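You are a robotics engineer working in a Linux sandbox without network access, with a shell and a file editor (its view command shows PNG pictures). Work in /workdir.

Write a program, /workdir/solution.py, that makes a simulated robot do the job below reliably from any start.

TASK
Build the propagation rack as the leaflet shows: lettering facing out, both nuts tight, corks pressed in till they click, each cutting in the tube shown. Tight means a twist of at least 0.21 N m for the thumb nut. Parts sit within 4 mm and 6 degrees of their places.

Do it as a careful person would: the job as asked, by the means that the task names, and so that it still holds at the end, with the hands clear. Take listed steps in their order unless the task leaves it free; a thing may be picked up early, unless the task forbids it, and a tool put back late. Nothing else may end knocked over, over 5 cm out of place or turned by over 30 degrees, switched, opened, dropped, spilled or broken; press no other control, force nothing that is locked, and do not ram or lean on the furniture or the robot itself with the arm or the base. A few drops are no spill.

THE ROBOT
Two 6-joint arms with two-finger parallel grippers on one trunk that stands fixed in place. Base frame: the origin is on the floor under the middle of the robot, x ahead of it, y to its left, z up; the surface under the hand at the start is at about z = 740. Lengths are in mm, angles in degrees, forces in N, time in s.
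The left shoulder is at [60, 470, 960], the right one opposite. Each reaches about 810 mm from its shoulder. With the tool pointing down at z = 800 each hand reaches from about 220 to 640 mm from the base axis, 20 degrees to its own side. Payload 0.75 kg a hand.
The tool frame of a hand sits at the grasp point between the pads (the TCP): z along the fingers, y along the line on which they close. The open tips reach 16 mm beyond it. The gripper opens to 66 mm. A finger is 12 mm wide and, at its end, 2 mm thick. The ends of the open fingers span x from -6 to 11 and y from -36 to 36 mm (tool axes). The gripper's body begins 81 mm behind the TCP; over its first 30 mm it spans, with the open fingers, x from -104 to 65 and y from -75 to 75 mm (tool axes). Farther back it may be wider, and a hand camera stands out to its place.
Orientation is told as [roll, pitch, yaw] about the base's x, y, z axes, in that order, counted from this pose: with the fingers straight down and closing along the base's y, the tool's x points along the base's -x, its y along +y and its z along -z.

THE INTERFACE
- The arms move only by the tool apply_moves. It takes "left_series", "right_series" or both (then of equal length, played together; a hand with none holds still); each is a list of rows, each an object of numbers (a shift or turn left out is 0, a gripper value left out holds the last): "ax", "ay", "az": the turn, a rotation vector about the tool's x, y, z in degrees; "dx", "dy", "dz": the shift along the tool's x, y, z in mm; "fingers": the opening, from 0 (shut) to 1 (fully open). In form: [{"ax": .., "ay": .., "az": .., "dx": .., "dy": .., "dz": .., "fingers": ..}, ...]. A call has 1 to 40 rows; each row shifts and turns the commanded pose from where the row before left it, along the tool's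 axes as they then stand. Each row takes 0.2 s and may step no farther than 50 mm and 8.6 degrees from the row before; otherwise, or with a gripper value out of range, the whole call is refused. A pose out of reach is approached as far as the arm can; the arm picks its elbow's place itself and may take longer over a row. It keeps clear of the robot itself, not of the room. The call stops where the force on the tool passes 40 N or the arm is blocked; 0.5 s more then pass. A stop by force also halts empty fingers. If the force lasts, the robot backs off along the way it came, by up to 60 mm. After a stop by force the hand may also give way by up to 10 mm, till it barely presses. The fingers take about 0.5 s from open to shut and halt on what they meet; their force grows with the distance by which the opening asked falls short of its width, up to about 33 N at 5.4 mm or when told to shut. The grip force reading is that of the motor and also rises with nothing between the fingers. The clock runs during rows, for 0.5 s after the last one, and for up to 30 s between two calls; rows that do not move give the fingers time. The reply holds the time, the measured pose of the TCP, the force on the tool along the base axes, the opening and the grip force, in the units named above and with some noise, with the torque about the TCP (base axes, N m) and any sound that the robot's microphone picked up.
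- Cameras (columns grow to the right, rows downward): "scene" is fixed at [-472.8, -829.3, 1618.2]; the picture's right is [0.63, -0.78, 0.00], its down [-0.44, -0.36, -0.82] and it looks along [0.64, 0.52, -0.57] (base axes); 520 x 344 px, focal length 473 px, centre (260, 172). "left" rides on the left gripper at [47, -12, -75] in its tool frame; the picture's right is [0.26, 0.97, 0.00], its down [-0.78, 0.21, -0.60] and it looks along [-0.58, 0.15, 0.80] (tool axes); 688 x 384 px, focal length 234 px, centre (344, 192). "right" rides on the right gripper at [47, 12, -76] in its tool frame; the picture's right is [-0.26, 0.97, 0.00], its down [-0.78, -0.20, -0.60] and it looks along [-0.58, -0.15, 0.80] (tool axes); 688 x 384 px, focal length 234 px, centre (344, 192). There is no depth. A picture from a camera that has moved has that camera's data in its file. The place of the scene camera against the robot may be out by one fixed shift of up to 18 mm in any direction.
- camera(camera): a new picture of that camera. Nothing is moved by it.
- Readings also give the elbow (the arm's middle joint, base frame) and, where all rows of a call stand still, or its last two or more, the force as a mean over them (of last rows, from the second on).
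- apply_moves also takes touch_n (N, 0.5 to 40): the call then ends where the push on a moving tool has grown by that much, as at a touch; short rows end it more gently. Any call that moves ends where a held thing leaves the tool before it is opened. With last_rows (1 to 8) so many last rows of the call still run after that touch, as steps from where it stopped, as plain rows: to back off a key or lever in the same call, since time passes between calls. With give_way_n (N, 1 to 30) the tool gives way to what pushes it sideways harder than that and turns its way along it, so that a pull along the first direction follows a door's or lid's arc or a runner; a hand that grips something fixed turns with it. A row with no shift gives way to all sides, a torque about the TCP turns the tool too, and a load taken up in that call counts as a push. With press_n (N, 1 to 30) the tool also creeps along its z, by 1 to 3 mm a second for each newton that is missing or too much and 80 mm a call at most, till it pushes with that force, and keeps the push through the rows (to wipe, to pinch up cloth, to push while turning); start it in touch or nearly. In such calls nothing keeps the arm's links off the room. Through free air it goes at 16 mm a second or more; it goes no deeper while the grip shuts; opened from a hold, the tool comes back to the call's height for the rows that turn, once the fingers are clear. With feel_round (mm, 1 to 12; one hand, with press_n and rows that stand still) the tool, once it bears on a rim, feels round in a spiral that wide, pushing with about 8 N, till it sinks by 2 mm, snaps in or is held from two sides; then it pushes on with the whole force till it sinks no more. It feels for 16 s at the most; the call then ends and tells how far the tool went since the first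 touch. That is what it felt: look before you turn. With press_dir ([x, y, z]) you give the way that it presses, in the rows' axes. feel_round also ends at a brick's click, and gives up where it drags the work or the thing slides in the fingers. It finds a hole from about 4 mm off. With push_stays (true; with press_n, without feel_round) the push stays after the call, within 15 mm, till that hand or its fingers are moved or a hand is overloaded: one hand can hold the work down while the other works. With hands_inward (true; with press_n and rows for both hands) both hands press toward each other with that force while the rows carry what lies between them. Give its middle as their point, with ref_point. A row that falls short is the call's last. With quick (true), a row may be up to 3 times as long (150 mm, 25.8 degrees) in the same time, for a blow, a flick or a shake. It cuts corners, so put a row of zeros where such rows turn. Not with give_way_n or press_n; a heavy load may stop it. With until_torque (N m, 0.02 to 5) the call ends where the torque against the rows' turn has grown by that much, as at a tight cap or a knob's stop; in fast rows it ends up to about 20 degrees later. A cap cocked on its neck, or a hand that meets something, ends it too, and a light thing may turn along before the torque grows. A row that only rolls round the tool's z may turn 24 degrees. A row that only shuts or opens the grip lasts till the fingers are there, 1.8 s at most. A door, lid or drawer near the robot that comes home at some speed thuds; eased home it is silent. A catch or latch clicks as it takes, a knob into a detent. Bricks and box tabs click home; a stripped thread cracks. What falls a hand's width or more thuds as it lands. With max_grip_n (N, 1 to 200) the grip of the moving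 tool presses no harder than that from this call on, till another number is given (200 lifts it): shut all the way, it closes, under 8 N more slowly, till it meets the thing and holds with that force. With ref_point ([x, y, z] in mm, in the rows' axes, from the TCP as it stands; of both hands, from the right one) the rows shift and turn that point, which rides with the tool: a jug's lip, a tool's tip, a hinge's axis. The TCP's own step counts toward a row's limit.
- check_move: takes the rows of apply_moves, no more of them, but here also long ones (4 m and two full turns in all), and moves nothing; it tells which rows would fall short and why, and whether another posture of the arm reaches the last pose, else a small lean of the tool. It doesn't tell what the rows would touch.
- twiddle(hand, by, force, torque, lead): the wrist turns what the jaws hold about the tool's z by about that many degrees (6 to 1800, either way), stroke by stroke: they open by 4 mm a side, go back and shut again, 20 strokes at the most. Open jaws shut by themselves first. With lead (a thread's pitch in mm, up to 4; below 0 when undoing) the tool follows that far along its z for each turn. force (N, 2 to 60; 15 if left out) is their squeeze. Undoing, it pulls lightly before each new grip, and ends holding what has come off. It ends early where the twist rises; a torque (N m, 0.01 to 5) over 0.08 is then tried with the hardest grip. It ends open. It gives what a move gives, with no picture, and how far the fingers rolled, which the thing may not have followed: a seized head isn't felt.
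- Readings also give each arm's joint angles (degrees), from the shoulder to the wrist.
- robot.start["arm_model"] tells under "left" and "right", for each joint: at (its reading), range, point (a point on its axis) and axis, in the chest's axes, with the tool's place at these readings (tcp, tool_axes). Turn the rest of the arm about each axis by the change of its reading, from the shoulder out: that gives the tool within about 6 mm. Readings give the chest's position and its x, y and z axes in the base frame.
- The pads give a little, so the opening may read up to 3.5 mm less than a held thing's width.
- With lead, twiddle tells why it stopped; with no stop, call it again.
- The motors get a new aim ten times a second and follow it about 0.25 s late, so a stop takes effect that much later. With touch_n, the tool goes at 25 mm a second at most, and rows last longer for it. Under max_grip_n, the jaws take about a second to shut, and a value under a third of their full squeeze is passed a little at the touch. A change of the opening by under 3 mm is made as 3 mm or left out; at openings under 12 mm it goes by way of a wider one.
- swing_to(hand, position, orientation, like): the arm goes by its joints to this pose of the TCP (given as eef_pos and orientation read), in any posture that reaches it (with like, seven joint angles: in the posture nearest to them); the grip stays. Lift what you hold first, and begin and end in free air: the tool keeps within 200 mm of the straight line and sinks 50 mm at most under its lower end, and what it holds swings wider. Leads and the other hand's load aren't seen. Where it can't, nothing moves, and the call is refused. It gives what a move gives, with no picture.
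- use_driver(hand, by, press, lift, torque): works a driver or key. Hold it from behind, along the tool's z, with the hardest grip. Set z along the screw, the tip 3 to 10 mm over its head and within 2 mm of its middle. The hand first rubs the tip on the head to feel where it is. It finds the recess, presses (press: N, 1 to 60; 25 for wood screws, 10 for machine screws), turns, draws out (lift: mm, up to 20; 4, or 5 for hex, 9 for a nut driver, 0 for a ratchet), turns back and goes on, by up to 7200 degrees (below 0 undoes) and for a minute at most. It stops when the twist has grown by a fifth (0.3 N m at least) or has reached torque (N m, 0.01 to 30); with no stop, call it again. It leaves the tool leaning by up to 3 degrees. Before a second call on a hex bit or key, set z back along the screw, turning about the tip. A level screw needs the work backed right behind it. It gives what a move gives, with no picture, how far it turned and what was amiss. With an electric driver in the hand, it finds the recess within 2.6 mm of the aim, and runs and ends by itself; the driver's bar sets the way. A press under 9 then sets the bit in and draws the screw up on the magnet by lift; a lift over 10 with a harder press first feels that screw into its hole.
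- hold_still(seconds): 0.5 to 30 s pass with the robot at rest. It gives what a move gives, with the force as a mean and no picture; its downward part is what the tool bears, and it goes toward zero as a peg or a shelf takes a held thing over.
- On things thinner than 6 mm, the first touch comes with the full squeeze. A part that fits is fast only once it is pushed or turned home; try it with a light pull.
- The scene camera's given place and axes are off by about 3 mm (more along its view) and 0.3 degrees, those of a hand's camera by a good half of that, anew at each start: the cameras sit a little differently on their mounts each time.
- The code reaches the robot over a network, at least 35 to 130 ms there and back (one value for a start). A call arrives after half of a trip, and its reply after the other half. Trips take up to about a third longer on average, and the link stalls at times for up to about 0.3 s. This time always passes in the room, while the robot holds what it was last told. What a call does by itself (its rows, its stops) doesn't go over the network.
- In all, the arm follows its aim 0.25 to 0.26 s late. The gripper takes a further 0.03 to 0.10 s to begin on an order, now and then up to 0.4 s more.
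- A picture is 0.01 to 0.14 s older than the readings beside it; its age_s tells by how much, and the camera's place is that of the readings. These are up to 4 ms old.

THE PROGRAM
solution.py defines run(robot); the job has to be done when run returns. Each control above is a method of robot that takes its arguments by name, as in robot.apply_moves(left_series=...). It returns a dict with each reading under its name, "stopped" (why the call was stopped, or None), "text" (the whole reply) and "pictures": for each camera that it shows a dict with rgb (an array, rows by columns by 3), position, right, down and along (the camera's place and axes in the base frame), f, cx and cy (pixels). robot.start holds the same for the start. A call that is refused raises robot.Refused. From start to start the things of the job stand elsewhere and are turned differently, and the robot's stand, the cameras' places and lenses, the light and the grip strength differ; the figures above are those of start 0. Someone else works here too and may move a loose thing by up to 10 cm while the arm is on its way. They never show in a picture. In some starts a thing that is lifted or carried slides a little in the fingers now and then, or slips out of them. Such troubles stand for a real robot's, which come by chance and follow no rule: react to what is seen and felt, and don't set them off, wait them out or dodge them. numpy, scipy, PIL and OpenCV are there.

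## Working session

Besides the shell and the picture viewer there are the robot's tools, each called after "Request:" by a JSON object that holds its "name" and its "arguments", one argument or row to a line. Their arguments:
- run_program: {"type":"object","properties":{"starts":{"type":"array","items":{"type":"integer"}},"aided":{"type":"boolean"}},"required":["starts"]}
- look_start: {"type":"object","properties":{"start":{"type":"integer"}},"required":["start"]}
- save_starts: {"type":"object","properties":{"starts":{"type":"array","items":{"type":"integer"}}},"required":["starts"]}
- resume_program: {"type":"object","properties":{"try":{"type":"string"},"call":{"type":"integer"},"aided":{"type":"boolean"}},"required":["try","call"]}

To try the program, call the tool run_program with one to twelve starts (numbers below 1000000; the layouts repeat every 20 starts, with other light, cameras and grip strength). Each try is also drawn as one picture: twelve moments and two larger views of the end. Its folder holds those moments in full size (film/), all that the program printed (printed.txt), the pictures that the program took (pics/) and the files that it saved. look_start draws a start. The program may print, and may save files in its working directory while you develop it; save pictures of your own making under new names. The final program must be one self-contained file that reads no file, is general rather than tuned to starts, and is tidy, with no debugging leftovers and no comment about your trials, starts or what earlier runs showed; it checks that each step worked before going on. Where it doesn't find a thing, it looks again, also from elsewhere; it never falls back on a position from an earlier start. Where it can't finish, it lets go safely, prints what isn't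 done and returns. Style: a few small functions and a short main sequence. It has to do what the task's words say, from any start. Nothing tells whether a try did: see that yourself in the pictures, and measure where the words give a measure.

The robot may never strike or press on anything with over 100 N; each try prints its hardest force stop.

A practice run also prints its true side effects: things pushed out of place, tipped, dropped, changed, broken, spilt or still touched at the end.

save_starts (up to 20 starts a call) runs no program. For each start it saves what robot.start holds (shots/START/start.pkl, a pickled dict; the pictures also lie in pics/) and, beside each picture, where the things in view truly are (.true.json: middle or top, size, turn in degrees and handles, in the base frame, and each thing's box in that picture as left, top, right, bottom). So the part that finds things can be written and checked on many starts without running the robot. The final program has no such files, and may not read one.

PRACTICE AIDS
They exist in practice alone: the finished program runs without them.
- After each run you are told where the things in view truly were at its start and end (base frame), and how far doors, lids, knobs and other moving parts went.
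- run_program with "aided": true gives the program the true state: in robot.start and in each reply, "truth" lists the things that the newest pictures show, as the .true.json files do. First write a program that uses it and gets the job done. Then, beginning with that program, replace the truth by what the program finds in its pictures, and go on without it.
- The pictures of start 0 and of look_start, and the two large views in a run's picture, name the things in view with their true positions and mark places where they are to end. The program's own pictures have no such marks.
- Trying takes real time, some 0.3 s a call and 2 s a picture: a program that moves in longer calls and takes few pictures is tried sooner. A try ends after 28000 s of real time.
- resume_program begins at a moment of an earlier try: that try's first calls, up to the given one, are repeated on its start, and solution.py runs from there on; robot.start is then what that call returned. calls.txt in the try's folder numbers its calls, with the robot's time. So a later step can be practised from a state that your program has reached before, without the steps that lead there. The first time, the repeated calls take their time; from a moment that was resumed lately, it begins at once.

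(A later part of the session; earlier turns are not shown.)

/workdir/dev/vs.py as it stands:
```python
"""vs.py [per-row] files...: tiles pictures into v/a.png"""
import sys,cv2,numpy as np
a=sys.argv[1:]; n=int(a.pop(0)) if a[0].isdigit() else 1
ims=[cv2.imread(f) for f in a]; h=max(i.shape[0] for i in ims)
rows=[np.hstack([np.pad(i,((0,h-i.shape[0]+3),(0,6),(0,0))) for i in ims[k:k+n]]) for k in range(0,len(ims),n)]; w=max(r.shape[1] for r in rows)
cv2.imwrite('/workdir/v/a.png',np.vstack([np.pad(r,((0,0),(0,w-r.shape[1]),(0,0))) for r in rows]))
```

View /workdir/v/b.png

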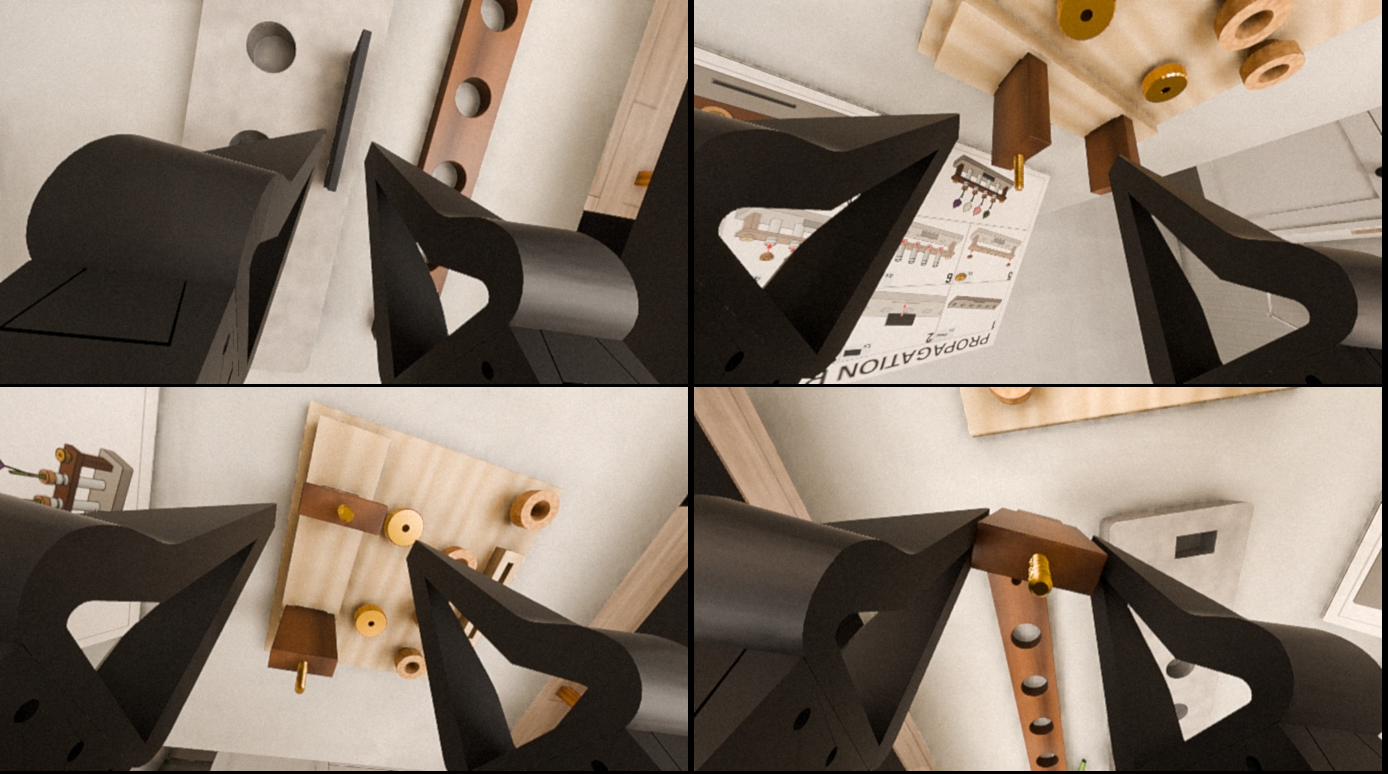

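View /workdir/v/a.png

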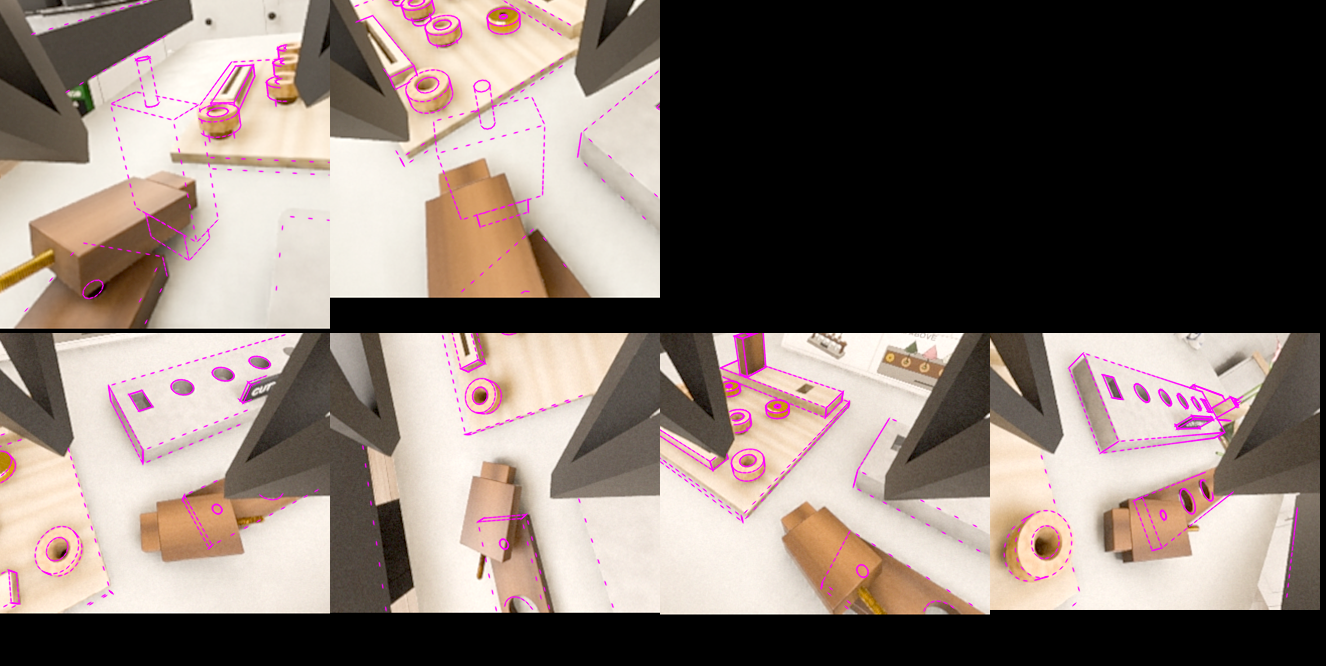

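```bash
cd /workdir; cat dev/replay.py; for f in runs/0{36,39,40,41,44,45,49,51}_start*/out.txt; do awk -v f=$f '/^STEP/{s=$2} /  down /{if(s=="upright"){d=1;n=0;next}} d&&/^(take|TROUBLE)/{print substr(f,6,12), $0; d=0}' $f; done | cut -c1-100
```

```text
"""replay.py RUN... : re-runs a run's own solution against its recorded replies and dumps the cases met on the way."""
import sys,os,glob,pickle,io,types,cv2,numpy as np,time
def make_pickler(mod,f,files):
    shapes={id(v):k for k,v in vars(mod).items() if isinstance(v,mod.Shape)}
    class P(pickle.Pickler):
        def persistent_id(s,o):
            if id(o) in shapes: return ('shape',shapes[id(o)])
            if isinstance(o,type) and o.__module__==mod.__name__: return ('class',o.__name__)
            if isinstance(o,(Robot,mod.Recorder)): return ('robot',)
            if isinstance(o,np.ndarray) and id(o) in files: return ('pic',files[id(o)][0])
        def reducer_override(s,o):
            if isinstance(o,(mod.Shot,mod.Arm,mod.World,mod.Thing,mod.Seat)):
                d=dict(o.__dict__)
                if 'maps' in d: d['maps']={}
                return (blank,(type(o).__name__,),d)
            return NotImplemented
    return P(f)
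def blank(name):
    import sol
    return object.__new__(getattr(sol,name))
def case(f):
    import sol
    class U(pickle.Unpickler):
        def persistent_load(s,p):
            return getattr(sol,p[1]) if p[0] in('shape','class') else None if p[0]=='robot' else cv2.imread(p[1])[:,:,::-1].copy()
        def find_class(s,m,n): return blank if n=='blank' else super().find_class(m,n)
    return U(open(f,'rb')).load()
class Robot:
    class Refused(Exception): pass
    def __init__(s,run,files):
        s.log=pickle.load(open(run+'/rec.pkl','rb')); s.start=s.log[0][2]; s.i=0; s.n=0; s.reg=files; s.off=0
        s.files=sorted([f for f in glob.glob(run+'/pics/*.png') if not os.path.basename(f).startswith('000_')],key=lambda f:int(os.path.basename(f).split('_')[0]))
    def __getattr__(s,name):
        def call(**k):
            s.i+=1; n,k0,r=s.log[s.i]
            if n!=name: raise SystemExit('diverged at %d: %s %s'%(s.i,n,name))
            if isinstance(r,str): raise s.Refused(r)
            if name=='camera':
                r=dict(r); r['pictures']={c:dict(p) for c,p in r['pictures'].items()}
                a=r['pictures'][k['camera']]['rgb']=cv2.imread(s.files[s.n])[:,:,::-1].copy(); s.reg[id(a)]=(s.files[s.n],a); s.n+=1
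                while len(s.reg)>90: s.reg.pop(next(iter(s.reg)))
            return r
        return call
if __name__=='__main__':
    run='/workdir/runs/'+sys.argv[1]; out='/workdir/cases/'+sys.argv[1]; os.makedirs(out,exist_ok=True); os.chdir(out)
    mod=types.ModuleType('solx'); sys.modules['solx']=mod; exec(compile(open(run+'/solution.py').read(),'solx','exec'),vars(mod))
    files={}; R=Robot(run,files); mod.snap=lambda *a:None; mod.keep=lambda *a:''; mod.note=lambda *a:None
    def hook(name):
        f=getattr(mod,name)
        def g(*a,**k):
            fr=sys._getframe(1); t=[x for x in a if isinstance(x,(mod.Thing,mod.Seat))][0]; t=getattr(t,'part',t)
            with open('%04d_%s_%s_%s.pkl'%(R.i,name,fr.f_code.co_name,t.name.replace(' ','-')),'wb') as o: make_pickler(mod,o,files).dump((a,k,fr.f_locals.get('seat')))
            return f(*a,**k)
        setattr(mod,name,g)
    for n in('see_in_hand','see_on_rack','confirm'): hook(n)
    f0=mod.look_at
    def look_at(*a):
        sh=f0(*a); fr=sys._getframe(1)
        if fr.f_code.co_name=='look_closer':
            with open('%04d_closer_%s.pkl'%(R.i,fr.f_locals['thing'].name.replace(' ','-')),'wb') as o: make_pickler(mod,o,files).dump(((a[0],fr.f_locals['thing'],sh),{},None))
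        return sh
    mod.look_at=look_at
    t=time.time(); mod.run(R); os.remove('rec.pkl'); print(sys.argv[1],R.i,len(R.log)-1,round(time.time()-t),open('out.txt').read()[-200:])
036_start201 take upright right lean 15.68 width 44.0
036_start204 take upright right lean 15.16 width 44.0
036_start204 take upright left lean 29.71 width 44.0
036_start205 take upright right lean 15.67 width 44.0
036_start208 take upright right lean 0.9 width 44.0
036_start211 take upright right lean 0.27 width 44.0
036_start213 take upright right lean 15.18 width 44.0
036_start214 take upright right lean 30.22 width 16.0
036_start215 take upright right lean 15.31 width 16.0
036_start215 take upright left lean 15.3 width 44.0
036_start216 take upright right lean 0.33 width 44.0
036_start217 take upright right lean 15.12 width 16.0
036_start217 take upright left lean 44.3 width 44.0
036_start219 take upright right lean 16.19 width 44.0
036_start219 take upright right lean 15.51 width 44.0
040_start300 take upright right lean 15.2 width 44.0
040_start303 take upright right lean 15.57 width 44.0
040_start305 take upright right lean 15.38 width 44.0
040_start306 take upright right lean 15.16 width 44.0
040_start307 take upright right lean 14.81 width 44.0
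040_start309 take upright right lean 29.8 width 16.0
040_start310 take upright right lean 1.16 width 44.0
040_start312 take upright right lean 15.54 width 44.0
040_start314 take upright right lean 29.59 width 16.0
040_start318 take upright right lean 15.02 width 44.0
040_start319 take upright right lean 14.69 width 44.0
040_start319 take upright right lean 14.64 width 44.0
040_start334 take upright right lean 29.82 width 16.0
041_start400 take upright right lean 15.24 width 44.0
041_start401 take upright right lean 29.98 width 44.0
041_start403 take upright right lean 15.15 width 44.0
041_start404 take upright right lean 15.22 width 44.0
041_start404 take upright left lean 15.26 width 44.0
041_start408 take upright right lean 0.59 width 44.0
041_start411 take upright right lean 14.99 width 44.0
041_start413 take upright right lean 15.26 width 44.0
041_start414 take upright right lean 30.17 width 16.0
041_start415 take upright right lean 29.84 width 16.0
041_start415 take upright left lean 15.34 width 44.0
041_start416 TROUBLE upright the upright is not where it was
041_start417 take upright right lean 15.13 width 16.0
041_start417 take upright left lean 45.77 width 44.0
044_start500 take upright right lean 15.26 width 44.0
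044_start504 take upright right lean 15.33 width 44.0
044_start504 take upright left lean 15.36 width 44.0
044_start505 take upright right lean 14.25 width 44.0
044_start508 take upright right lean 14.75 width 44.0
044_start509 take upright right lean 13.81 width 44.0
044_start509 take upright left lean 15.18 width 44.0
044_start511 take upright right lean 15.27 width 16.0
044_start514 take upright right lean 30.39 width 16.0
044_start515 take upright right lean 30.22 width 16.0
044_start515 take upright left lean 15.08 width 44.0
044_start516 take upright right lean 15.06 width 44.0
044_start519 take upright right lean 15.55 width 44.0
044_start519 take upright right lean 15.47 width 44.0
044_start519 take upright right lean 14.66 width 44.0
044_start519 take upright right lean 14.41 width 44.0
044_start519 take upright right lean 14.39 width 44.0
044_start531 take upright right lean 15.16 width 16.0
045_start600 take upright right lean 15.46 width 44.0
045_start601 take upright right lean 15.25 width 44.0
045_start603 take upright right lean 15.79 width 44.0
045_start606 take upright right lean 15.48 width 44.0
045_start606 TROUBLE upright the upright is not where it was 
045_start606 take upright right lean 15.48 width 44.0
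045_start610 take upright right lean 0.08 width 44.0
045_start611 take upright right lean 0.31 width 44.0
045_start613 take upright right lean 13.73 width 44.0
045_start614 take upright right lean 15.3 width 16.0
045_start617 take upright right lean 29.68 width 16.0
045_start617 TROUBLE upright the upright is not where it was 
045_start618 take upright right lean 0.46 width 44.0
045_start619 take upright right lean 15.5 width 44.0
049_start704 take upright right lean 15.01 width 44.0
049_start704 take upright left lean 15.17 width 16.0
049_start705 take upright right lean 15.28 width 44.0
049_start706 take upright right lean 14.66 width 44.0
049_start707 take upright right lean 15.61 width 44.0
049_start708 take upright right lean 0.78 width 44.0
049_start709 take upright right lean 15.47 width 16.0
049_start709 take upright left lean 15.21 width 44.0
049_start711 take upright right lean 0.41 width 44.0
049_start712 take upright right lean 0.5 width 44.0
049_start713 take upright right lean 15.36 width 44.0
049_start714 take upright right lean 15.19 width 16.0
049_start715 take upright right lean 29.89 width 16.0
049_start715 take upright left lean 15.36 width 44.0
049_start717 take upright right lean 14.85 width 16.0
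049_start717 take upright left lean 45.03 width 44.0
051_start800 take upright right lean 14.99 width 44.0
051_start801 TROUBLE upright the upright is not where it was 
051_start803 take upright right lean 15.38 width 44.0
051_start804 take upright right lean 14.76 width 16.0
051_start804 take upright left lean 0.43 width 44.0
051_start805 take upright right lean 15.45 width 44.0
051_start806 take upright right lean 14.42 width 44.0
051_start807 take upright right lean 0.21 width 44.0
051_start808 take upright right lean 1.22 width 44.0
051_start809 take upright right lean 15.13 width 44.0
051_start810 take upright right lean 0.15 width 44.0
051_start811 take upright right lean 0.24 width 44.0
```

```bash
cd /workdir; for r in 051_start801 041_start416 045_start606 045_start617; do echo == $r; grep -n -B32 -m1 "TROUBLE upright the upright is not" runs/$r/out.txt | grep -v "slid?" | cut -c1-130 | tail -18; ls runs/$r/snap | grep -m2 "lost_upright"; done; grep -n "UPRIGHT =" -A4 src/15_shapes.py
```

```text
== 051_start801
128-    stop 0 [ 0.96 -0.93  1.43] 0.01
129-  shut [ 1.37 -0.45 -0.98  0.18 -0.13  0.3 ] 43.1
130-  together 
131-     upright [ 0.51 -2.14 -1.38 -1.02  0.8   0.5 ] [0.1]
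135-  together 
136-     upright [-0.07  0.18  0.14 -0.23  0.01 -0.04] [0.21]
148-    settled 29.89 [-1.15 -1.98 -0.5  -0.07 -0.03  0.35]
149-    stop 16 [-0.66 -1.32  1.67] 0.2
150-    stop 8 [ 0.45  0.26 -0.58] 0.24
151-    stop 3 [0.59 0.19 0.81] -0.05
152-    stop -2 [0.35 0.93 0.1 ] -0.1
153-  down [ 1.3  -0.23 -1.9  -0.29 -0.33  0.1 ]
154-  plan upright 1.62 inf
155-  together 
156-     upright [0. 0. 0. 0. 0. 0.] [-0.34]
157-  together 
158-     upright [0. 0. 0. 0. 0. 0.] [-0.34]
159:TROUBLE upright the upright is not where it was 
006_lost_upright.png
== 041_start416
97-    stop 0 [ 0.71 -0.96  0.68] -0.1
98-  shut [ 1.13 -0.53 -0.21  0.16  0.44 -0.  ] 43.1
99-  together 
100-     upright [-0.38 -0.08  0.29 -0.73 -0.12  0.43] [0.09]
102-  together 
103-     upright [-0.01  0.07  0.06 -0.07 -0.02  0.02] [0.24]
104-    settled 26.13 [-1.29  0.98 -0.6   0.18 -0.22  0.2 ]
105-    stop 16 [-2.23 -1.34 -0.26] 0.25
106-    stop 8 [-1.03  0.91 -1.66] -0.07
107-    stop 3 [-1.19  0.82 -1.35] 0.02
108-    stop -2 [ 0.57 -0.91  1.54] -0.3
109-  down [ 1.38 -0.49 -0.45  0.16 -0.56  0.3 ]
110-  plan upright 1.24 inf
111-  together 
112-     upright [ 3.95 -0.21  0.88 -0.05 -2.59 -0.01] [-0.23]
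113-  together 
114-     upright [ 5.2  -2.72  6.84 -0.66 -4.96  7.57] [-0.21]
115:TROUBLE upright the upright is not where it was
005_lost_upright.png
== 045_start606
234-    stop 34.0 [-0.53  0.8   1.65] -0.06
235-    stop 28.0 [-0.43  0.93  7.56] -0.1
236-    stop 23.0 [ 0.41  4.93 11.62] -0.74
237-TROUBLE upright something is in the way of the upright 
238-AGAIN upright
239-  plan upright inf 1.99
240-  together 
241-     upright [-0.97 -0.07 -0.55 -0.08 -0.03  0.09] [-0.09]
243-    settled 30.58 [-0.29 -1.48  0.01  0.09 -0.05  0.14]
244-    stop 16 [1.87 0.   2.69] -0.18
245-    stop 8 [ 1.74  1.23 10.32] -0.16
246-  down [ 1.93 -2.03 18.29 -0.65 -0.47  0.16]
247-  plan upright 1.38 inf
248-  together 
249-     upright [-1.26 -0.82  0.05  0.61  0.17  0.77] [-0.23]
250-  together 
251-     upright [ 3.14 -1.02  0.6  -0.5   8.7   7.24] [-0.23]
252:TROUBLE upright the upright is not where it was 
015_lost_upright.png
== 045_start617
504-TROUBLE upright the upright does not go down 
505-AGAIN upright
506-  two relays
507-  plan upright inf 6.94
508-  together 
509-     upright [-0.41  0.08  0.33 -0.12  0.24 -0.03] [0.12]
511-    settled 27.05 [-0.2  -1.36 -0.01  0.31 -0.13 -0.19]
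512-    stop 16 [ 0.53  0.36 -1.84] -0.16
513-    stop 8 [ 0.29  0.95 -0.45] -0.2
514-    stop 3 [0.4  0.85 4.47] 0.1
515-    stop -2 [ 1.87 -0.64  9.38] -0.14
516-  down [-2.38  0.46  7.4   0.45  0.42  0.14]
517-  plan upright 1.37 inf
518-  together 
519-     upright [0. 0. 0. 0. 0. 0.] [-0.33]
520-  together 
521-     upright [-9.66  1.31  4.29  1.02  7.39 10.97] [-0.23]
522:TROUBLE upright the upright is not where it was 
030_lost_upright.png
100:UPRIGHT = (Shape().block((-7.9, 7.9), (-21.7, 21.7), (0, 60), WALNUT)
101-           .block((-7.8, 7.8), (-13.7, 13.7), (-15, 0), WALNUT).drum(2.85, (60, 81.8), BRASS))
102-NUT = Shape().drum(14.8, (7, 16), BRASS).drum(7.5, (0, 7), BRASS).bores(2.9, 16).bores(2.9, 0, face=-1)
103-STOPPER = Shape().drum(14.9, (0.3, 12), CORK).drum(9.2, (-10, 0.3), CORK).bores(7.3, 12).bores(4, -10, face=-1)
104-TUBE, BAND = Shape().drum(12.4, (0, 110), GLASS), 95     # a pale band runs round it at that height
```

```bash
cd /workdir; python3 dev/vs.py 2 runs/041_start416/snap/*lost_upright* runs/045_start606/snap/*lost_upright* runs/045_start617/snap/*lost_upright*; export OMP_NUM_THREADS=1 OPENBLAS_NUM_THREADS=1; python3 dev/replay.py 051_start801; ls cases/051_start801
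```

```text
Stopped, as the upright is nowhere to be seen. Not done: upright, upright, rail, thumb nut, thumb nut, tube, tube, tube, tube, cork, cork, cork, cork, green cutting, pink cutting, white cutting, purple cutting.
051_start801 353 353 67 cpu 65.5 calls 353

0090_closer_green-cutting.pkl
0098_confirm_take_name-plate.pkl
0115_see_in_hand_line_up_name-plate.pkl
0150_see_on_rack_install_name-plate.pkl
0159_confirm_take_upright.pkl
0171_see_in_hand_put_down_upright.pkl
0186_confirm_take_upright.pkl
0202_closer_upright.pkl
out.txt
```

View /workdir/v/a.png

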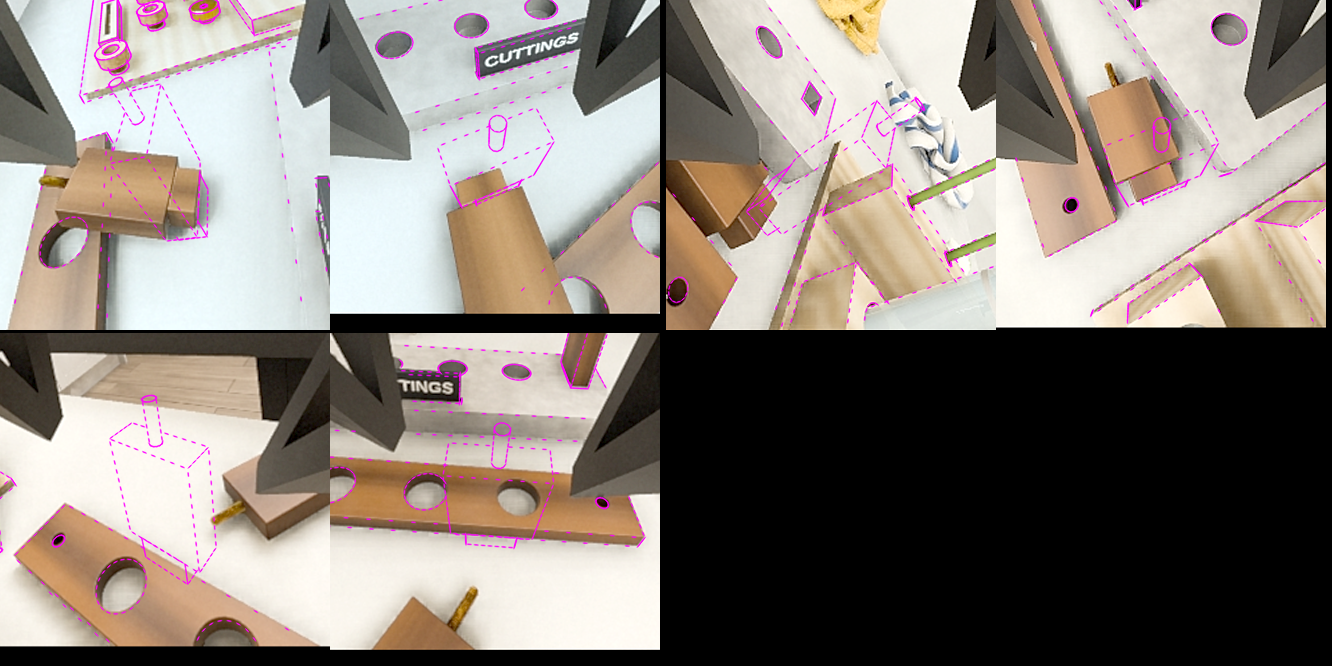

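```bash
cd /workdir; export OMP_NUM_THREADS=1 OPENBLAS_NUM_THREADS=1; ls cases | tr '\n' ' '; ls cases/*/*closer* | sed 's/.*closer_//' | sort | uniq -c; ls dev/*.py | tr '\n' ' '; cat dev/st.py
```

```text
036_start201 036_start202 036_start204 036_start205 036_start208 036_start211 036_start213 036_start214 036_start215 036_start216 036_start217 036_start219 045_start600 045_start601 045_start602 045_start603 045_start606 045_start610 045_start611 045_start613 045_start614 045_start617 045_start618 045_start619 049_start705 049_start715 051_start801       3 base.pkl
      7 cork.pkl
     14 green-cutting.pkl
      4 pink-cutting.pkl
      7 purple-cutting.pkl
      5 rail.pkl
     16 thumb-nut.pkl
      1 tube.pkl
      6 upright.pkl
      7 white-cutting.pkl
dev/ba.py dev/blob.py dev/boxfit.py dev/build.py dev/dry.py dev/e1.py dev/e2.py dev/e3.py dev/errfit.py dev/errfit2.py dev/fing.py dev/fing2.py dev/fl.py dev/geo0.py dev/kin0.py dev/lib0.py dev/off.py dev/plot.py dev/rec.py dev/replay.py dev/sheet.py dev/sol.py dev/st.py dev/sub.py dev/t_14.py dev/t_14b.py dev/t_a.py dev/t_aside.py dev/t_b.py dev/t_b9.py dev/t_c.py dev/t_c5.py dev/t_cal.py dev/t_cal2.py dev/t_chk.py dev/t_cloth.py dev/t_col.py dev/t_col2.py dev/t_d.py dev/t_dims.py dev/t_f4.py dev/t_fail.py dev/t_find.py dev/t_flex.py dev/t_g14.py dev/t_hand.py dev/t_j.py dev/t_j2.py dev/t_j3.py dev/t_j4.py dev/t_j5.py dev/t_joint.py dev/t_lag.py dev/t_lag2.py dev/t_lag3.py dev/t_lag4.py dev/t_lag5.py dev/t_leaf.py dev/t_leafpic.py dev/t_let.py dev/t_line.py dev/t_ly.py dev/t_ly2.py dev/t_meet.py dev/t_meet2.py dev/t_nut.py dev/t_plan.py dev/t_plan2.py dev/t_plat.py dev/t_r2.py dev/t_reach.py dev/t_rec.py dev/t_rest.py dev/t_route.py dev/t_short.py dev/t_side.py dev/t_stalk.py dev/t_surv.py dev/t_table.py dev/t_tmp.py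 dev/t_tone.py dev/t_tray.py dev/t_unused.py dev/t_v.py dev/vs.py dev/x_1.py dev/x_2.py dev/x_blob.py dev/x_drift.py dev/x_exp.py dev/x_fine.py dev/x_meet.py dev/x_nut.py dev/x_rep.py dev/x_res.py dev/x_survey.py dev/x_t.py import sys,pickle,glob,numpy as np,copy
sys.path.insert(0,'/workdir/dev'); import sol; from sol import *
np.set_printoptions(precision=1,suppress=True,linewidth=200)
SHAPES={k:v for k,v in vars(sol).items() if isinstance(v,Shape)}
class R: pass
def load(run,state,call=None):
    L=pickle.load(open('/workdir/runs/%s/rec.pkl'%run,'rb')); r=R(); r.start=pickle.load(open('/workdir/shots/0/start.pkl','rb'))
    r.start.update({k:v for k,v in L[0][2].items() if k!='pictures'})
    W=World(r); S=pickle.load(open('/workdir/runs/%s/state_%d.pkl'%(run,state),'rb')); W.things=T=[]
    for a,v in zip(W.arms,S['arms']): a.errors,a.cast,a.mount,a.aim,_,a.shoulder=v
    for n,sh,rest,side,grip,width,margin,colours in S['things']:
        t=W.add(n,SHAPES[sh],rest); t.grip,t.width,t.margin,t.colours=grip,width,margin,colours
    W.rack=[T[i] for i in S['rack']]
    if call is not None:
        while not(isinstance(L[call][2],dict) and 'left_orientation' in L[call][2]): call-=1
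        for a in W.arms: a.read(L[call][2])
    return W,[Seat(T[p],T[b],[T[h] for h in hs],o,e) for p,b,hs,o,e in S['seats']],L
```

```bash
cd /workdir; export OMP_NUM_THREADS=1 OPENBLAS_NUM_THREADS=1; (timeout 570 python3 dev/replay.py 051_start808 > /tmp/rp808.txt 2>&1 &) ; awk '/^STEP white/,0' runs/051_start808/out.txt | grep -v "slid?\|together\|^     \|^ \[\|^leaves" | cut -c1-140 | head -150
```

```text
STEP white cutting state 17 call 1425 t 2860
  rake 2.04 inf
  plan white cutting inf 6.54
take white cutting right lean 7.94 width 6.4
    settled 45.57 [-0.39  0.69  0.    0.11 -0.06 -0.08]
    stop 32 [ 0.5  -0.67  0.93] -0.06
    stop 22 [ 0.55 -1.24  1.13] -0.05
    stop 16 [-0.26 -0.73 -0.92] -0.04
    stop 12 [-0.09 -0.19 -0.26] 0.13
    stop 9 [ 0.36 -0.2   0.01] 0.13
    stop 6 [ 0.01 -0.29  0.28] 0.14
    stop 4 [-0.06 -0.23  0.06] 0.14
    stop 2 [-0.83  0.04 -0.55] 0.14
    stop 0 [-0.39  0.51  0.03] -0.08
  shut [-0.22  1.41  2.48 -0.29 -0.24  0.03] 5.3
take white cutting left lean 97.39 width 6.4
    settled 49.26 [-1.46  0.74 -0.    0.06  0.03 -0.35]
    stop 32 [-1.51 -0.24 -0.11] -0.09
    stop 22 [0.26 0.38 0.14] -0.01
    stop 16 [-0.02 -0.35 -0.26] -0.05
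    stop 12 [ 0.1   0.02 -0.4 ] 0.01
    stop 9 [ 0.51  0.5  -0.3 ] 0.03
    stop 6 [ 0.42 -0.01 -0.9 ] 0.0
    stop 4 [-0.06  0.08 -0.37] -0.01
    stop 2 [0.06 0.05 0.36] 0.03
    stop 0 [0.17 0.04 0.39] 0.05
  shut [-0.3   0.07  0.74  0.03  0.12 -0.37] 4.9
  plan white cutting 0.28 inf
    settled 137.18 [-0.15  1.6  -0.27  0.14 -0.34  0.33]
    stop 137.0 [-1.01 -0.32 -3.42] 0.3
    stop 131.0 [-1.45  1.05 -3.89] 0.21
    stop 126.0 [-1.04 -1.21  1.76] 0.03
    stop 123.0 [ 0.41  0.32 -0.79] -0.33
    stop 120.5 [-0.09 -0.58  1.72] -0.22
    stop 118.22 [ 0.18 -0.97  2.61] -0.08
    stop 116.83 [ 0.59 -1.48  3.41] -0.1
    stop 116.33 [ 0.88 -0.19  1.28] -0.11
    stop 113.61 [ 2.53 -1.52  3.26] 0.13
    stop 113.11 [-0.99 -1.82  3.12] 0.32
    stop 112.23 [-1.41 -1.58  3.99] 0.32
    stop 111.73 [-0.07 -1.95  4.43] 0.36
    stop 111.23 [-0.48  1.42  3.54] -0.13
    stop 110.77 [-0.73  0.68  4.19] -0.59
    stop 110.27 [-0.21  0.71  4.7 ] -0.66
    stop 109.77 [-0.2  -0.38  5.03] -0.41
    stop 109.27 [-0.19 -0.72  5.44] -0.41
    stop 108.77 [1.14 0.2  5.84] -0.75
    stop 108.27 [ 1.17 -0.11  6.34] -1.0
    stop 107.77 [ 0.88 -1.46  6.86] -1.37
    stop 107.27 [ 0.95 -1.29  6.97] -0.5
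    stop 106.77 [ 1.25 -1.39  7.38] -0.37
    stop 106.27 [-0.43 -1.11  7.05] -0.37
    stop 109.32 [-1.9   0.29  3.95] -0.55
    stop 108.82 [-2.31  0.56  4.64] -0.58
    stop 108.32 [-2.24  1.9   5.32] -0.6
    stop 107.82 [-1.52  1.83  5.93] -0.67
    stop 107.32 [1.59 0.74 6.29] -0.52
    stop 106.82 [1.89 0.9  6.59] -0.49
    stop 106.32 [2.13 0.11 6.23] 2.13
    stop 105.82 [ 1.6  -1.51  6.52] 1.95
    stop 105.32 [ 2.24 -1.8   7.31] 1.26
    stop 104.82 [ 1.66 -1.74  7.66] -0.67
    stop 104.32 [ 0.12 -1.48  8.32] -2.61
    stop 103.82 [ 1.06 -1.41  8.54] -2.21
    stop 103.32 [ 1.54 -0.13  8.05] -0.43
    stop 107.37 [-0.34  1.86  4.11] -0.76
    stop 106.87 [-0.24  2.22  4.81] -0.74
    stop 106.37 [-0.95  1.83  5.4 ] -0.7
    stop 105.87 [-0.94  1.74  6.  ] -0.79
    stop 105.37 [1.16 0.52 6.66] -0.81
    stop 104.87 [ 0.13 -0.52  6.84] -0.5
    stop 104.37 [ 0.29 -0.21  7.15] -0.1
    stop 103.87 [ 0.27 -0.73  7.37] 0.22
    stop 103.37 [ 1.22 -1.45  7.98] -0.79
    stop 102.87 [ 2.31 -1.21  8.89] -2.5
    stop 102.37 [ 0.37 -0.85  9.59] -4.24
    stop 101.87 [-0.26 -0.47  9.64] -2.83
    stop 101.37 [0.26 1.72 9.33] -0.9
    stop 100.87 [-0.24 -1.08  7.96] 1.72
    stop 104.83 [-1.43  1.3   3.58] 2.44
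    stop 104.33 [-1.63  1.66  4.27] 2.44
    stop 103.83 [0.06 1.53 5.06] 1.62
    stop 103.33 [ 1.28 -0.47  5.47] 1.24
    stop 102.83 [1.79 0.4  5.87] 0.73
    stop 102.33 [1.68 0.45 6.36] 0.7
    stop 101.83 [0.21 1.06 7.57] -0.4
    stop 101.33 [ 0.52 -0.6   7.91] 0.06
    stop 100.83 [ 0.42 -1.53  8.23] 0.24
    stop 100.33 [-0.61 -3.29  8.53] -2.2
    stop 99.83 [-0.55 -2.46  9.12] -2.14
    stop 99.33 [ 1.64 -2.35  9.17] -1.28
    stop 98.83 [-0.76  0.04  8.89] -0.17
    stop 98.33 [-0.63  0.41  9.28] -0.78
    stop 103.61 [-2.89  3.37  3.87] 0.49
    stop 103.11 [-2.68  3.37  4.67] 0.49
    stop 102.61 [1.36 1.94 5.75] 0.19
    stop 102.11 [1.06 0.04 5.96] 0.68
    stop 101.61 [1.05 0.09 6.35] 0.65
    stop 101.11 [1.73 1.26 7.1 ] -0.81
    stop 100.61 [ 0.69 -1.11  6.91] -1.04
    stop 100.11 [ 1.61 -1.38  7.45] -0.88
    stop 99.61 [ 0.29 -1.03  7.82] -0.27
    stop 99.11 [-0.81 -1.38  7.74] 0.87
    stop 98.61 [-0.55 -2.35  7.07] 3.8
  worked 105.68 0
  entered [  0.63   1.03 101.94   1.08   2.46  -3.66] 0.18
    stop 93.18 [ 0.79 -4.76 12.39] 1.75
TROUBLE white cutting something is in the way of the white cutting 
AGAIN white cutting
  plan white cutting 0.26 inf
    settled 141.11 [ 0.26 -2.04  0.24  0.15 -0.3  -0.14]
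    stop 137.0 [2.39 0.73 0.05] -0.37
    stop 131.0 [ 0.27  0.99 -3.57] 0.0
    stop 126.0 [ 0.92 -0.11  0.96] 0.06
    stop 123.0 [ 0.71 -0.32  0.25] 0.06
    stop 120.5 [-1.01 -0.08  0.87] -0.1
    stop 117.37 [-1.37 -0.96  1.2 ] 0.06
    stop 114.57 [-1.52 -0.    0.85] 0.02
    stop 111.43 [0.77 0.5  2.14] -0.05
    stop 109.57 [0.62 0.34 2.08] -0.07
    stop 107.65 [ 0.69 -0.17  2.51] 0.02
    stop 106.16 [ 0.66 -0.46  2.99] -0.08
    stop 105.66 [ 0.82 -0.17  2.58] 0.02
    stop 104.24 [ 0.65 -1.17  3.92] 0.0
    stop 103.74 [ 0.55 -1.27  4.32] 0.0
    stop 103.24 [ 0.33 -1.38  4.72] 0.1
    stop 102.74 [-3.51 -2.85  3.81] 0.43
  worked 106.55 0
  entered [  1.69  -4.76 107.59  -0.54   0.43  -0.83] 0.3
    stop 94.73 [-1.55 -6.38 10.97] 0.45
TROUBLE white cutting something is in the way of the white cutting 
AGAIN white cutting
  plan white cutting 0.27 inf
    settled 130.02 [ 0.19  0.66  0.17 -0.1  -0.19  0.26]
    stop 137.0 [-1.24  3.76 -7.07] -0.17
    stop 131.0 [-0.62  2.31  0.49] -0.01
    stop 126.0 [ 1.1  -1.92  3.29] 0.27
    stop 123.0 [ 0.5  -1.1  -0.89] 0.34
    stop 120.5 [ 0.73 -1.64  1.23] 0.3
    stop 117.73 [-0.23 -1.1   1.94] 0.04
    stop 115.67 [-0.31 -0.41  0.45] 0.12
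    stop 112.12 [-0.06  0.69  2.57] -0.24
    stop 110.69 [0.42 0.61 2.68] -0.44
    stop 109.37 [-0.21  0.07  0.98] -0.13
    stop 106.36 [-0.12 -0.96  3.02] 0.15
    stop 105.86 [-0.15 -0.7   3.01] 0.08
    stop 104.87 [ 0.05 -1.05  3.4 ] 0.06
    stop 104.37 [ 1.1  -1.12  3.63] -0.23
    stop 103.87 [ 0.79 -1.32  4.03] -0.22
    stop 103.37 [ 0.69 -1.42  4.43] -0.22
```

```bash
cd /workdir; ls runs/051_start808/snap | grep white | tr '\n' ' '; awk '/^STEP white/,0' runs/051_start808/out.txt | grep -v "slid?\|^ \[\|^leaves\|  stop \|settled\|together\|  shot \|  base " | cut -c1-140 | head -120; cat src/80_build.py
```

```text
002_closer_white_cutting.png 060_take_white_cutting.png 061_take_white_cutting.png 062_up_white_cutting.png 063_in_white_cutting.png 064_stuck_white_cutting.png 065_up_white_cutting.png 066_in_white_cutting.png 067_stuck_white_cutting.png 068_up_white_cutting.png 069_in_white_cutting.png 070_stuck_white_cutting.png 071_up_white_cutting.png 072_in_white_cutting.png 073_stuck_white_cutting.png 074_take_white_cutting.png 075_up_white_cutting.png 076_stuck_white_cutting.png 077_up_white_cutting.png 078_stuck_white_cutting.png 079_up_white_cutting.png 080_up_white_cutting.png 081_stuck_white_cutting.png 082_take_white_cutting.png 083_take_white_cutting.png 084_up_white_cutting.png 085_stuck_white_cutting.png 086_up_white_cutting.png 087_stuck_white_cutting.png 088_up_white_cutting.png 089_stuck_white_cutting.png 090_up_white_cutting.png 091_stuck_white_cutting.png 092_take_white_cutting.png 093_take_white_cutting.png 094_closer_white_cutting.png 095_closer_white_cutting.png 096_take_white_cutting.png 097_take_white_cutting.png 098_take_white_cutting.png 099_up_white_cutting.png 100_in_white_cutting.png 101_seated_white_cutting.png STEP white cutting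 state 17 call 1425 t 2860
  rake 2.04 inf
  plan white cutting inf 6.54
     white cutting [ 2.83  2.32 -0.88  0.38  0.14  0.  ] [0.04]
     white cutting [ 0.89 -0.81 -4.6   1.01 -0.36 -6.74] [0.01]
take white cutting right lean 7.94 width 6.4
  shut [-0.22  1.41  2.48 -0.29 -0.24  0.03] 5.3
     white cutting [-0.67 -1.56  2.64  0.14  1.29  0.23]
     white cutting [-4.16  2.61 -0.78 -0.37 -0.66  0.  ] [0.14]
     white cutting [-4.97  3.11  4.19  0.11  0.18 -0.24] [0.14]
take white cutting left lean 97.39 width 6.4
  shut [-0.3   0.07  0.74  0.03  0.12 -0.37] 4.9
  plan white cutting 0.28 inf
     rail [ 0.43 -0.31  0.35  0.01  0.38 -0.01]
     cork [ 0.17  0.65 -0.54 -0.16  0.01 -0.  ]
     white cutting [-0.9   0.53 -1.03 -0.54 -2.87 -0.56]
     rail [ 0.04 -0.07  0.1   0.01  0.06 -0.01]
     cork [ 0.01  0.09 -0.12 -0.02  0.02 -0.  ]
     white cutting [-0.14 -0.14  0.19 -0.11  0.16 -0.11]
  worked 105.68 0
     rail [-0.02 -0.26 -0.05  0.09  0.01 -0.01]
     cork [ 0.01 -0.07  0.04  0.16  0.08  0.  ]
     white cutting [ 1.06 -1.65  1.96  0.12  0.04  0.04]
     rail [ 0.02 -0.11 -0.02  0.05 -0.09 -0.01]
     cork [0.08 0.03 0.03 0.14 0.08 0.  ]
     white cutting [-0.35  0.17  0.76  0.04 -0.5   0.03]
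  entered [  0.63   1.03 101.94   1.08   2.46  -3.66] 0.18
TROUBLE white cutting something is in the way of the white cutting 
AGAIN white cutting
  plan white cutting 0.26 inf
     rail [ 0.19  0.07  0.04 -0.19  0.22 -0.03]
     cork [-0.24  0.78 -0.11 -0.14 -0.01 -0.  ]
     white cutting [ 1.18 -0.62 -2.1   0.14 -0.7   0.11]
  worked 106.55 0
     rail [ 0.01 -0.05  0.01 -0.09 -0.08  0.  ]
     cork [ 0.01  0.15 -0.03 -0.02  0.02  0.  ]
     white cutting [ 0.44  0.52 -0.59  0.17 -0.69  0.23]
  entered [  1.69  -4.76 107.59  -0.54   0.43  -0.83] 0.3
TROUBLE white cutting something is in the way of the white cutting 
AGAIN white cutting
  plan white cutting 0.27 inf
     rail [ 0.    0.19 -0.01  0.01 -0.06 -0.03]
     cork [-0.08  0.13 -0.14 -0.08 -0.06 -0.  ]
     white cutting [-0.01 -0.36  0.16 -0.03 -0.54 -0.03]
     rail [ 0.1  -0.26  0.16 -0.24  0.08 -0.03]
     cork [-0.31  0.26  0.13 -0.05 -0.08  0.  ]
     white cutting [ 0.22 -0.13 -0.13 -0.23  0.21 -0.25]
  worked 106.86 0
     rail [ 0.12  0.01  0.1  -0.1  -0.06  0.01]
     cork [ 0.03  0.04 -0.01  0.02  0.02  0.  ]
     white cutting [ 0.34  0.16  0.2   0.29 -0.22  0.36]
  entered [  0.89  -2.08 107.19  -0.03   0.3   -0.62] 0.33
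TROUBLE white cutting something is in the way of the white cutting 
AGAIN white cutting
  plan white cutting 0.27 inf
     rail [-0.26 -0.09 -0.07 -0.04 -0.02 -0.  ]
     cork [-0.25 -0.01 -0.02  0.   -0.   -0.  ]
     white cutting [ 0.06 -0.09 -0.71 -0.33 -0.65 -0.42]
  worked 106.09 0
     rail [-0.08  0.03 -0.03 -0.02 -0.04  0.  ]
     cork [ 0.04 -0.04  0.    0.03 -0.01 -0.  ]
     white cutting [-0.54 -0.08  0.49  0.51 -0.58  0.64]
  entered [ -0.13  -0.92 105.14   0.23   0.94  -0.9 ] 0.32
TROUBLE white cutting something is in the way of the white cutting 
AGAIN white cutting
  two relays
  plan white cutting inf 5.6
     white cutting [ 0.66 -0.15  1.3  -0.    1.38 -0.  ]
     white cutting [ 0.    0.29  0.48 -0.02  0.52  0.01]
     white cutting [ -5.85 -10.71   2.67  -3.76   2.18   3.34] [0.07]
     white cutting [ -4.   -14.     3.46  -6.2    2.43  11.59] [0.07]
take white cutting right lean 31.71 width 6.4
  shut [-0.42 -0.47  1.82  0.   -0.02 -0.27] 0.0
TROUBLE white cutting the white cutting is not where it was 
AGAIN white cutting
  plan white cutting 0.33 inf
     rail [ 0.    0.11 -0.08  0.08 -0.11 -0.01]
     cork [-0.01 -0.09  0.01 -0.04 -0.01 -0.  ]
     white cutting [ 0.63 -1.42 -0.1  -0.73 -8.13 -0.81]
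     rail [-0.34  0.08 -0.03 -0.04  0.08  0.02]
     cork [ 0.08 -0.58 -0.14 -0.03  0.    0.  ]
     white cutting [ 1.82  1.51  2.07  0.46 -1.33  0.64]
TROUBLE white cutting something is in the way of the white cutting 
AGAIN white cutting
  plan white cutting 0.3 inf
     rail [-0.31 -0.28  0.08  0.09  0.05  0.03]
     cork [-0.41 -0.38  0.03  0.   -0.04  0.  ]
     white cutting [  1.13  -0.16   0.34   0.44 -10.1    0.59]
     rail [ 0.01 -0.05  0.01  0.01 -0.    0.02]
     cork [-0.08 -0.08 -0.03 -0.03 -0.01  0.  ]
     white cutting [ 0.14 -0.68  0.67  0.09  0.09  0.16]
TROUBLE white cutting something is in the way of the white cutting 
AGAIN white cutting
  plan white cutting 0.35 inf
     rail [-0.19  0.1  -0.1   0.08 -0.27 -0.01]
     cork [ 0.06 -0.02 -0.1  -0.09 -0.03  0.  ]
     white cutting [ 1.24  1.66 -1.81 -0.77 -5.41 -1.03]
     rail [-0.05  0.05 -0.02  0.06  0.07 -0.  ]
     cork [ 0.04 -0.02 -0.01 -0.05 -0.03  0.  ]
     white cutting [ 0.56 -0.42 -0.22 -0.01  0.05 -0.03]
     rail [ 0.   -0.01 -0.05 -0.04  0.14  0.01]
     cork [-0.05 -0.06 -0.01 -0.   -0.04 -0.  ]
     white cutting [ 0.1   0.36  1.15  0.01 -0.76  0.19]
TROUBLE white cutting the white cutting sits askew in the fingers 
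AGAIN white cutting
  plan white cutting 0.37 inf
     rail [ 0.25 -0.04 -0.04 -0.06 -0.3   0.01]
     cork [ 0.01 -0.23 -0.09 -0.02 -0.03  0.  ]
     white cutting [ 1.52  0.15 -0.75  0.12 -5.76  0.33]
TROUBLE white cutting something is in the way of the white cutting 
AGAIN white cutting
  two relays
  plan white cutting inf 5.72
     white cutting [-0.39 -0.39  2.01  0.   -7.99  0.09]
     white cutting [ 0.31  0.03  0.15 -0.02 -0.06 -0.32]
     white cutting [ 0.08 -0.04 -0.07  0.37  0.36 -0.3 ] [0.28]
take white cutting right lean 30.7 width 6.4
  shut [ 0.63 -0.48  2.76  0.17 -0.01 -0.53] 5.6
  plan white cutting inf 3.37
     white cutting [-0.25 -1.86 -0.38  0.06 -0.94 -0.24]
# ---------------------------------------------------------------- putting the parts in their places

ABOVE = 20     # a part is lined up this far above its hole


class Seat:
    """The place of a part: its hosts, its offset on the first of them, and how far above that it enters holes."""

    def __init__(self, part, base, hosts, offset, entries):
        self.part, self.base, self.hosts, self.offset, self.entries = part, base, hosts, offset, entries
        self.clicks = self.doubts = self.failures = 0

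    def goal(self):
        if self.part.shape is RAIL:
            a, b = [put(upright.pose, [0, 0, 60]) for upright in self.hosts]
            return frame((a + b) / 2, Z, b - a)
        return frame(put(self.hosts[0].pose, self.offset), Z, self.base.pose[:3, 0])

    def plays(self, rack, loose=1.0):
        """What may have moved since it was last seen: the rack as a whole, and a host on it."""
        rail = [part for part in rack if part.shape is RAIL]
        return [(rack, rack[0].pose, [1.5, 1.5, 1, .15, .15, .5])] + [
            ([host], host.pose, loose * np.array([.5, .5, .3, .4, .4, .5 * (host.shape is UPRIGHT) + .1]))
            for host in rail + self.hosts if host is not rack[0]]

    def miss(self):
        """How the part's pose differs from the goal."""
        steps = [step_between(goal, self.part.pose) for goal in self.goal() @ GRIPS[self.part.shape].turns]
        return min(steps, key=lambda step: abs(step[5]))

    def filled(self):
        """Whether the part is in its place; a nut moves down its stud, and a cutting leans in its tube."""
        limits = {NUT: (6, 6, 10, 10, 10, 180), CUTTING: (18, 18, 8, 11, 11, 40), TUBE: (4, 4, 4, 5, 5, 180),
                  STOPPER: (4, 4, 4, 8, 8, 180)}.get(self.part.shape, (3.5, 3.5, 3.5, 5, 5, 5))
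        return self.part.pose is not None and (abs(self.miss()) < limits).all()


def see_on_rack(world, seat, arm, shots, fast=False):
    """Corrects the poses of the rack and of a part on it; a part that is fast to the rack need not show itself."""
    part, loose = seat.part, 0.3 if fast else 1
    own = ((part.pose @ shift(z=118), [.7, .7, 1, 2.5, 2.5, 3]) if part.shape is CUTTING
           else (part.pose, [.5 * loose, .5 * loose, .7, .5 * loose, .5 * loose, .5]))
    matches = fit_together(world, arm, seat.plays(world.rack, loose) + [([part], *own)], shots)
    part.pose = by_band(world, part, part.pose, shots)
    note("  on rack", part.name, seat.miss())
    if (max(matches) if fast else matches[-1]) < 0 or not seat.filled():
        snap("amiss_" + part.name, shots, world.but(), part.points().mean(0), 60)
        raise Lost(part)


def swept(part, goal, height):
    """The spheres that the arm fills while it lowers the part from this height, lets go and backs off."""
    tool = goal @ inv(part.grip)
    way = np.array([shift(z=height) @ tool, shift(z=height / 2) @ tool, tool, tool @ shift(z=-BACK_OFF)])
    return np.vstack(part.arm.body(part.arm.reach(way), OPENING))


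def line_up(world, seat):
    """Holds the part over its place and measures both with both cameras; gives the goal."""
    part, arm, height = seat.part, seat.part.arm, seat.entries[0] + ABOVE
    goal, cost = goal_for_hold(world, part, seat.goal(), height)
    if cost == np.inf:
        raise Trouble("this grip does not bring the %s to its place" % part.name)
    turn, tip = inv(seat.goal()) @ goal, part.shape.skin[:, 2].min()
    go(world, arm, shift(z=height) @ goal @ inv(part.grip))
    shots, path = [Shot(arm)], swept(part, goal, height)
    for _ in range(2):
        for x in STUDS if part.shape is RAIL else (0, 0):
            points = put(goal, np.vstack([ring(10, tip + height + up, 6, x) for up in (-ABOVE, 5)]))
            shots += view(world, arm.other, points, [shot.eye for shot in shots], path)
        matches = see_in_hand(world, part, shots, seat.plays(world.rack))
        if evidence(world, part, shots[1:]) > (CLEARLY if part.shape is CUTTING else 0):
            break
    if max(matches[:-1]) < CLEARLY / 2 - 0.08 * seat.doubts:
        seat.doubts += 1
        raise Lost(world.rack[0])
    snap("up_" + part.name, shots, world.but(), points.mean(0), 40)
    goal = seat.goal() @ turn
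    cost = rate(arm, np.array([goal @ inv(part.grip)]), np.array([part.width]), height, world.but(part), 0.9)
    if cost == np.inf or ball_gaps(swept(part, goal, height), arm.other.body(arm.other.q)) < BERTH - 6:
        raise Trouble("the %s sits askew in the fingers" % part.name)
    return goal


def grope(way, depth, patience):
    """Goes down to this distance from the goal with a light touch, feeling about where the part catches."""
    lowest, stalls = way.left(), 0
    while lowest > depth and stalls < (patience if lowest > 2.5 else 2):
        way.step(lowest - 4 - stalls / 2, 0.5 if stalls else 0.25, True, 0.2 * stalls)
        lowest, stalls = (way.left(), 0) if way.left() < lowest - 1.2 else (lowest, stalls + 1)
    note("  worked", way.left(), stalls)
    return way.left()


def has_entered(world, seat):
    """Whether the pictures show the tip of a long part in its hole: it may have swung aside in the fingers."""
    part = seat.part
    shots = [Shot(part.arm), Shot(part.arm.other)]
    matches = see_in_hand(world, part, shots, seat.plays(world.rack))
    snap("in_" + part.name, shots, world.but(), part.pose[:3, 3], 45)
    note("  entered", seat.miss(), matches[-1])
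    return matches[-1] > -0.05 and norm(seat.miss()[:2]) < 8


def insert(world, seat, goal):
    """Lowers the part into its holes."""
    part = seat.part
    tip, breadth = put(part.grip, [0, 0, part.shape.skin[:, 2].min()]), max(np.ptp(part.shape.skin[:, 0]) / 2, 15)
    way = Approach(part.arm, goal @ inv(part.grip), -Z, tip, breadth)
    for entry in seat.entries:
        if not way.through(*np.arange(way.left() - 12, entry + 26, -12), *np.add(entry, [19, 13, 8, 5, 2.5])):
            raise Trouble("something is in the way of the %s" % part.name)
        if entry > 30 and not (grope(way, entry - 11, 14) < entry - 9 and has_entered(world, seat)):
            raise Trouble("the %s misses its hole" % part.name)
    if part.shape is NUT:
        start_thread(world, way, part)
    elif grope(way, -1, 14) > (10 if part.shape is TUBE else min(entry - 4, 4.5)):     # a tube slides home by itself
        raise Trouble("the %s does not go down" % part.name)


def install(world, seat):
    """Fetches the part, puts it in its place and looks whether it stays there."""
    part, height = seat.part, seat.entries[0] + ABOVE
    fetch(world, part, seat.goal(), height, regrip=seat.failures % 5 == 4)
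    arm, seat.clicks = part.arm, world.clicks()
    goal = line_up(world, seat)
    try:
        insert(world, seat, goal)
    except Trouble:
        snap("stuck_" + part.name, [Shot(arm.other), Shot(arm)], world.but(), put(goal, [0, 0, seat.entries[0]]), 45)
        arm.glide(shift(z=height - (part.pose - goal)[2, 3]) @ arm.tool(), 5)
        raise
    world.rack.append(part)
    let_go(part, seat.goal() @ spin(2, heading(inv(seat.goal())[:3, :3] @ part.pose[:3, 0])))
    shots = [Shot(arm.other), Shot(arm)]
    see_on_rack(world, seat, arm, shots)
    snap("seated_" + part.name, shots, world.but(), put(part.pose, [0, 0, part.shape.skin[:, 2].min() + seat.entries[0]]), 45)
```

```bash
cd /workdir; S=runs/051_start808/snap; python3 dev/vs.py 2 $S/062* $S/063* $S/064* $S/066* $S/070* $S/073*
```

```text
(no output)
```

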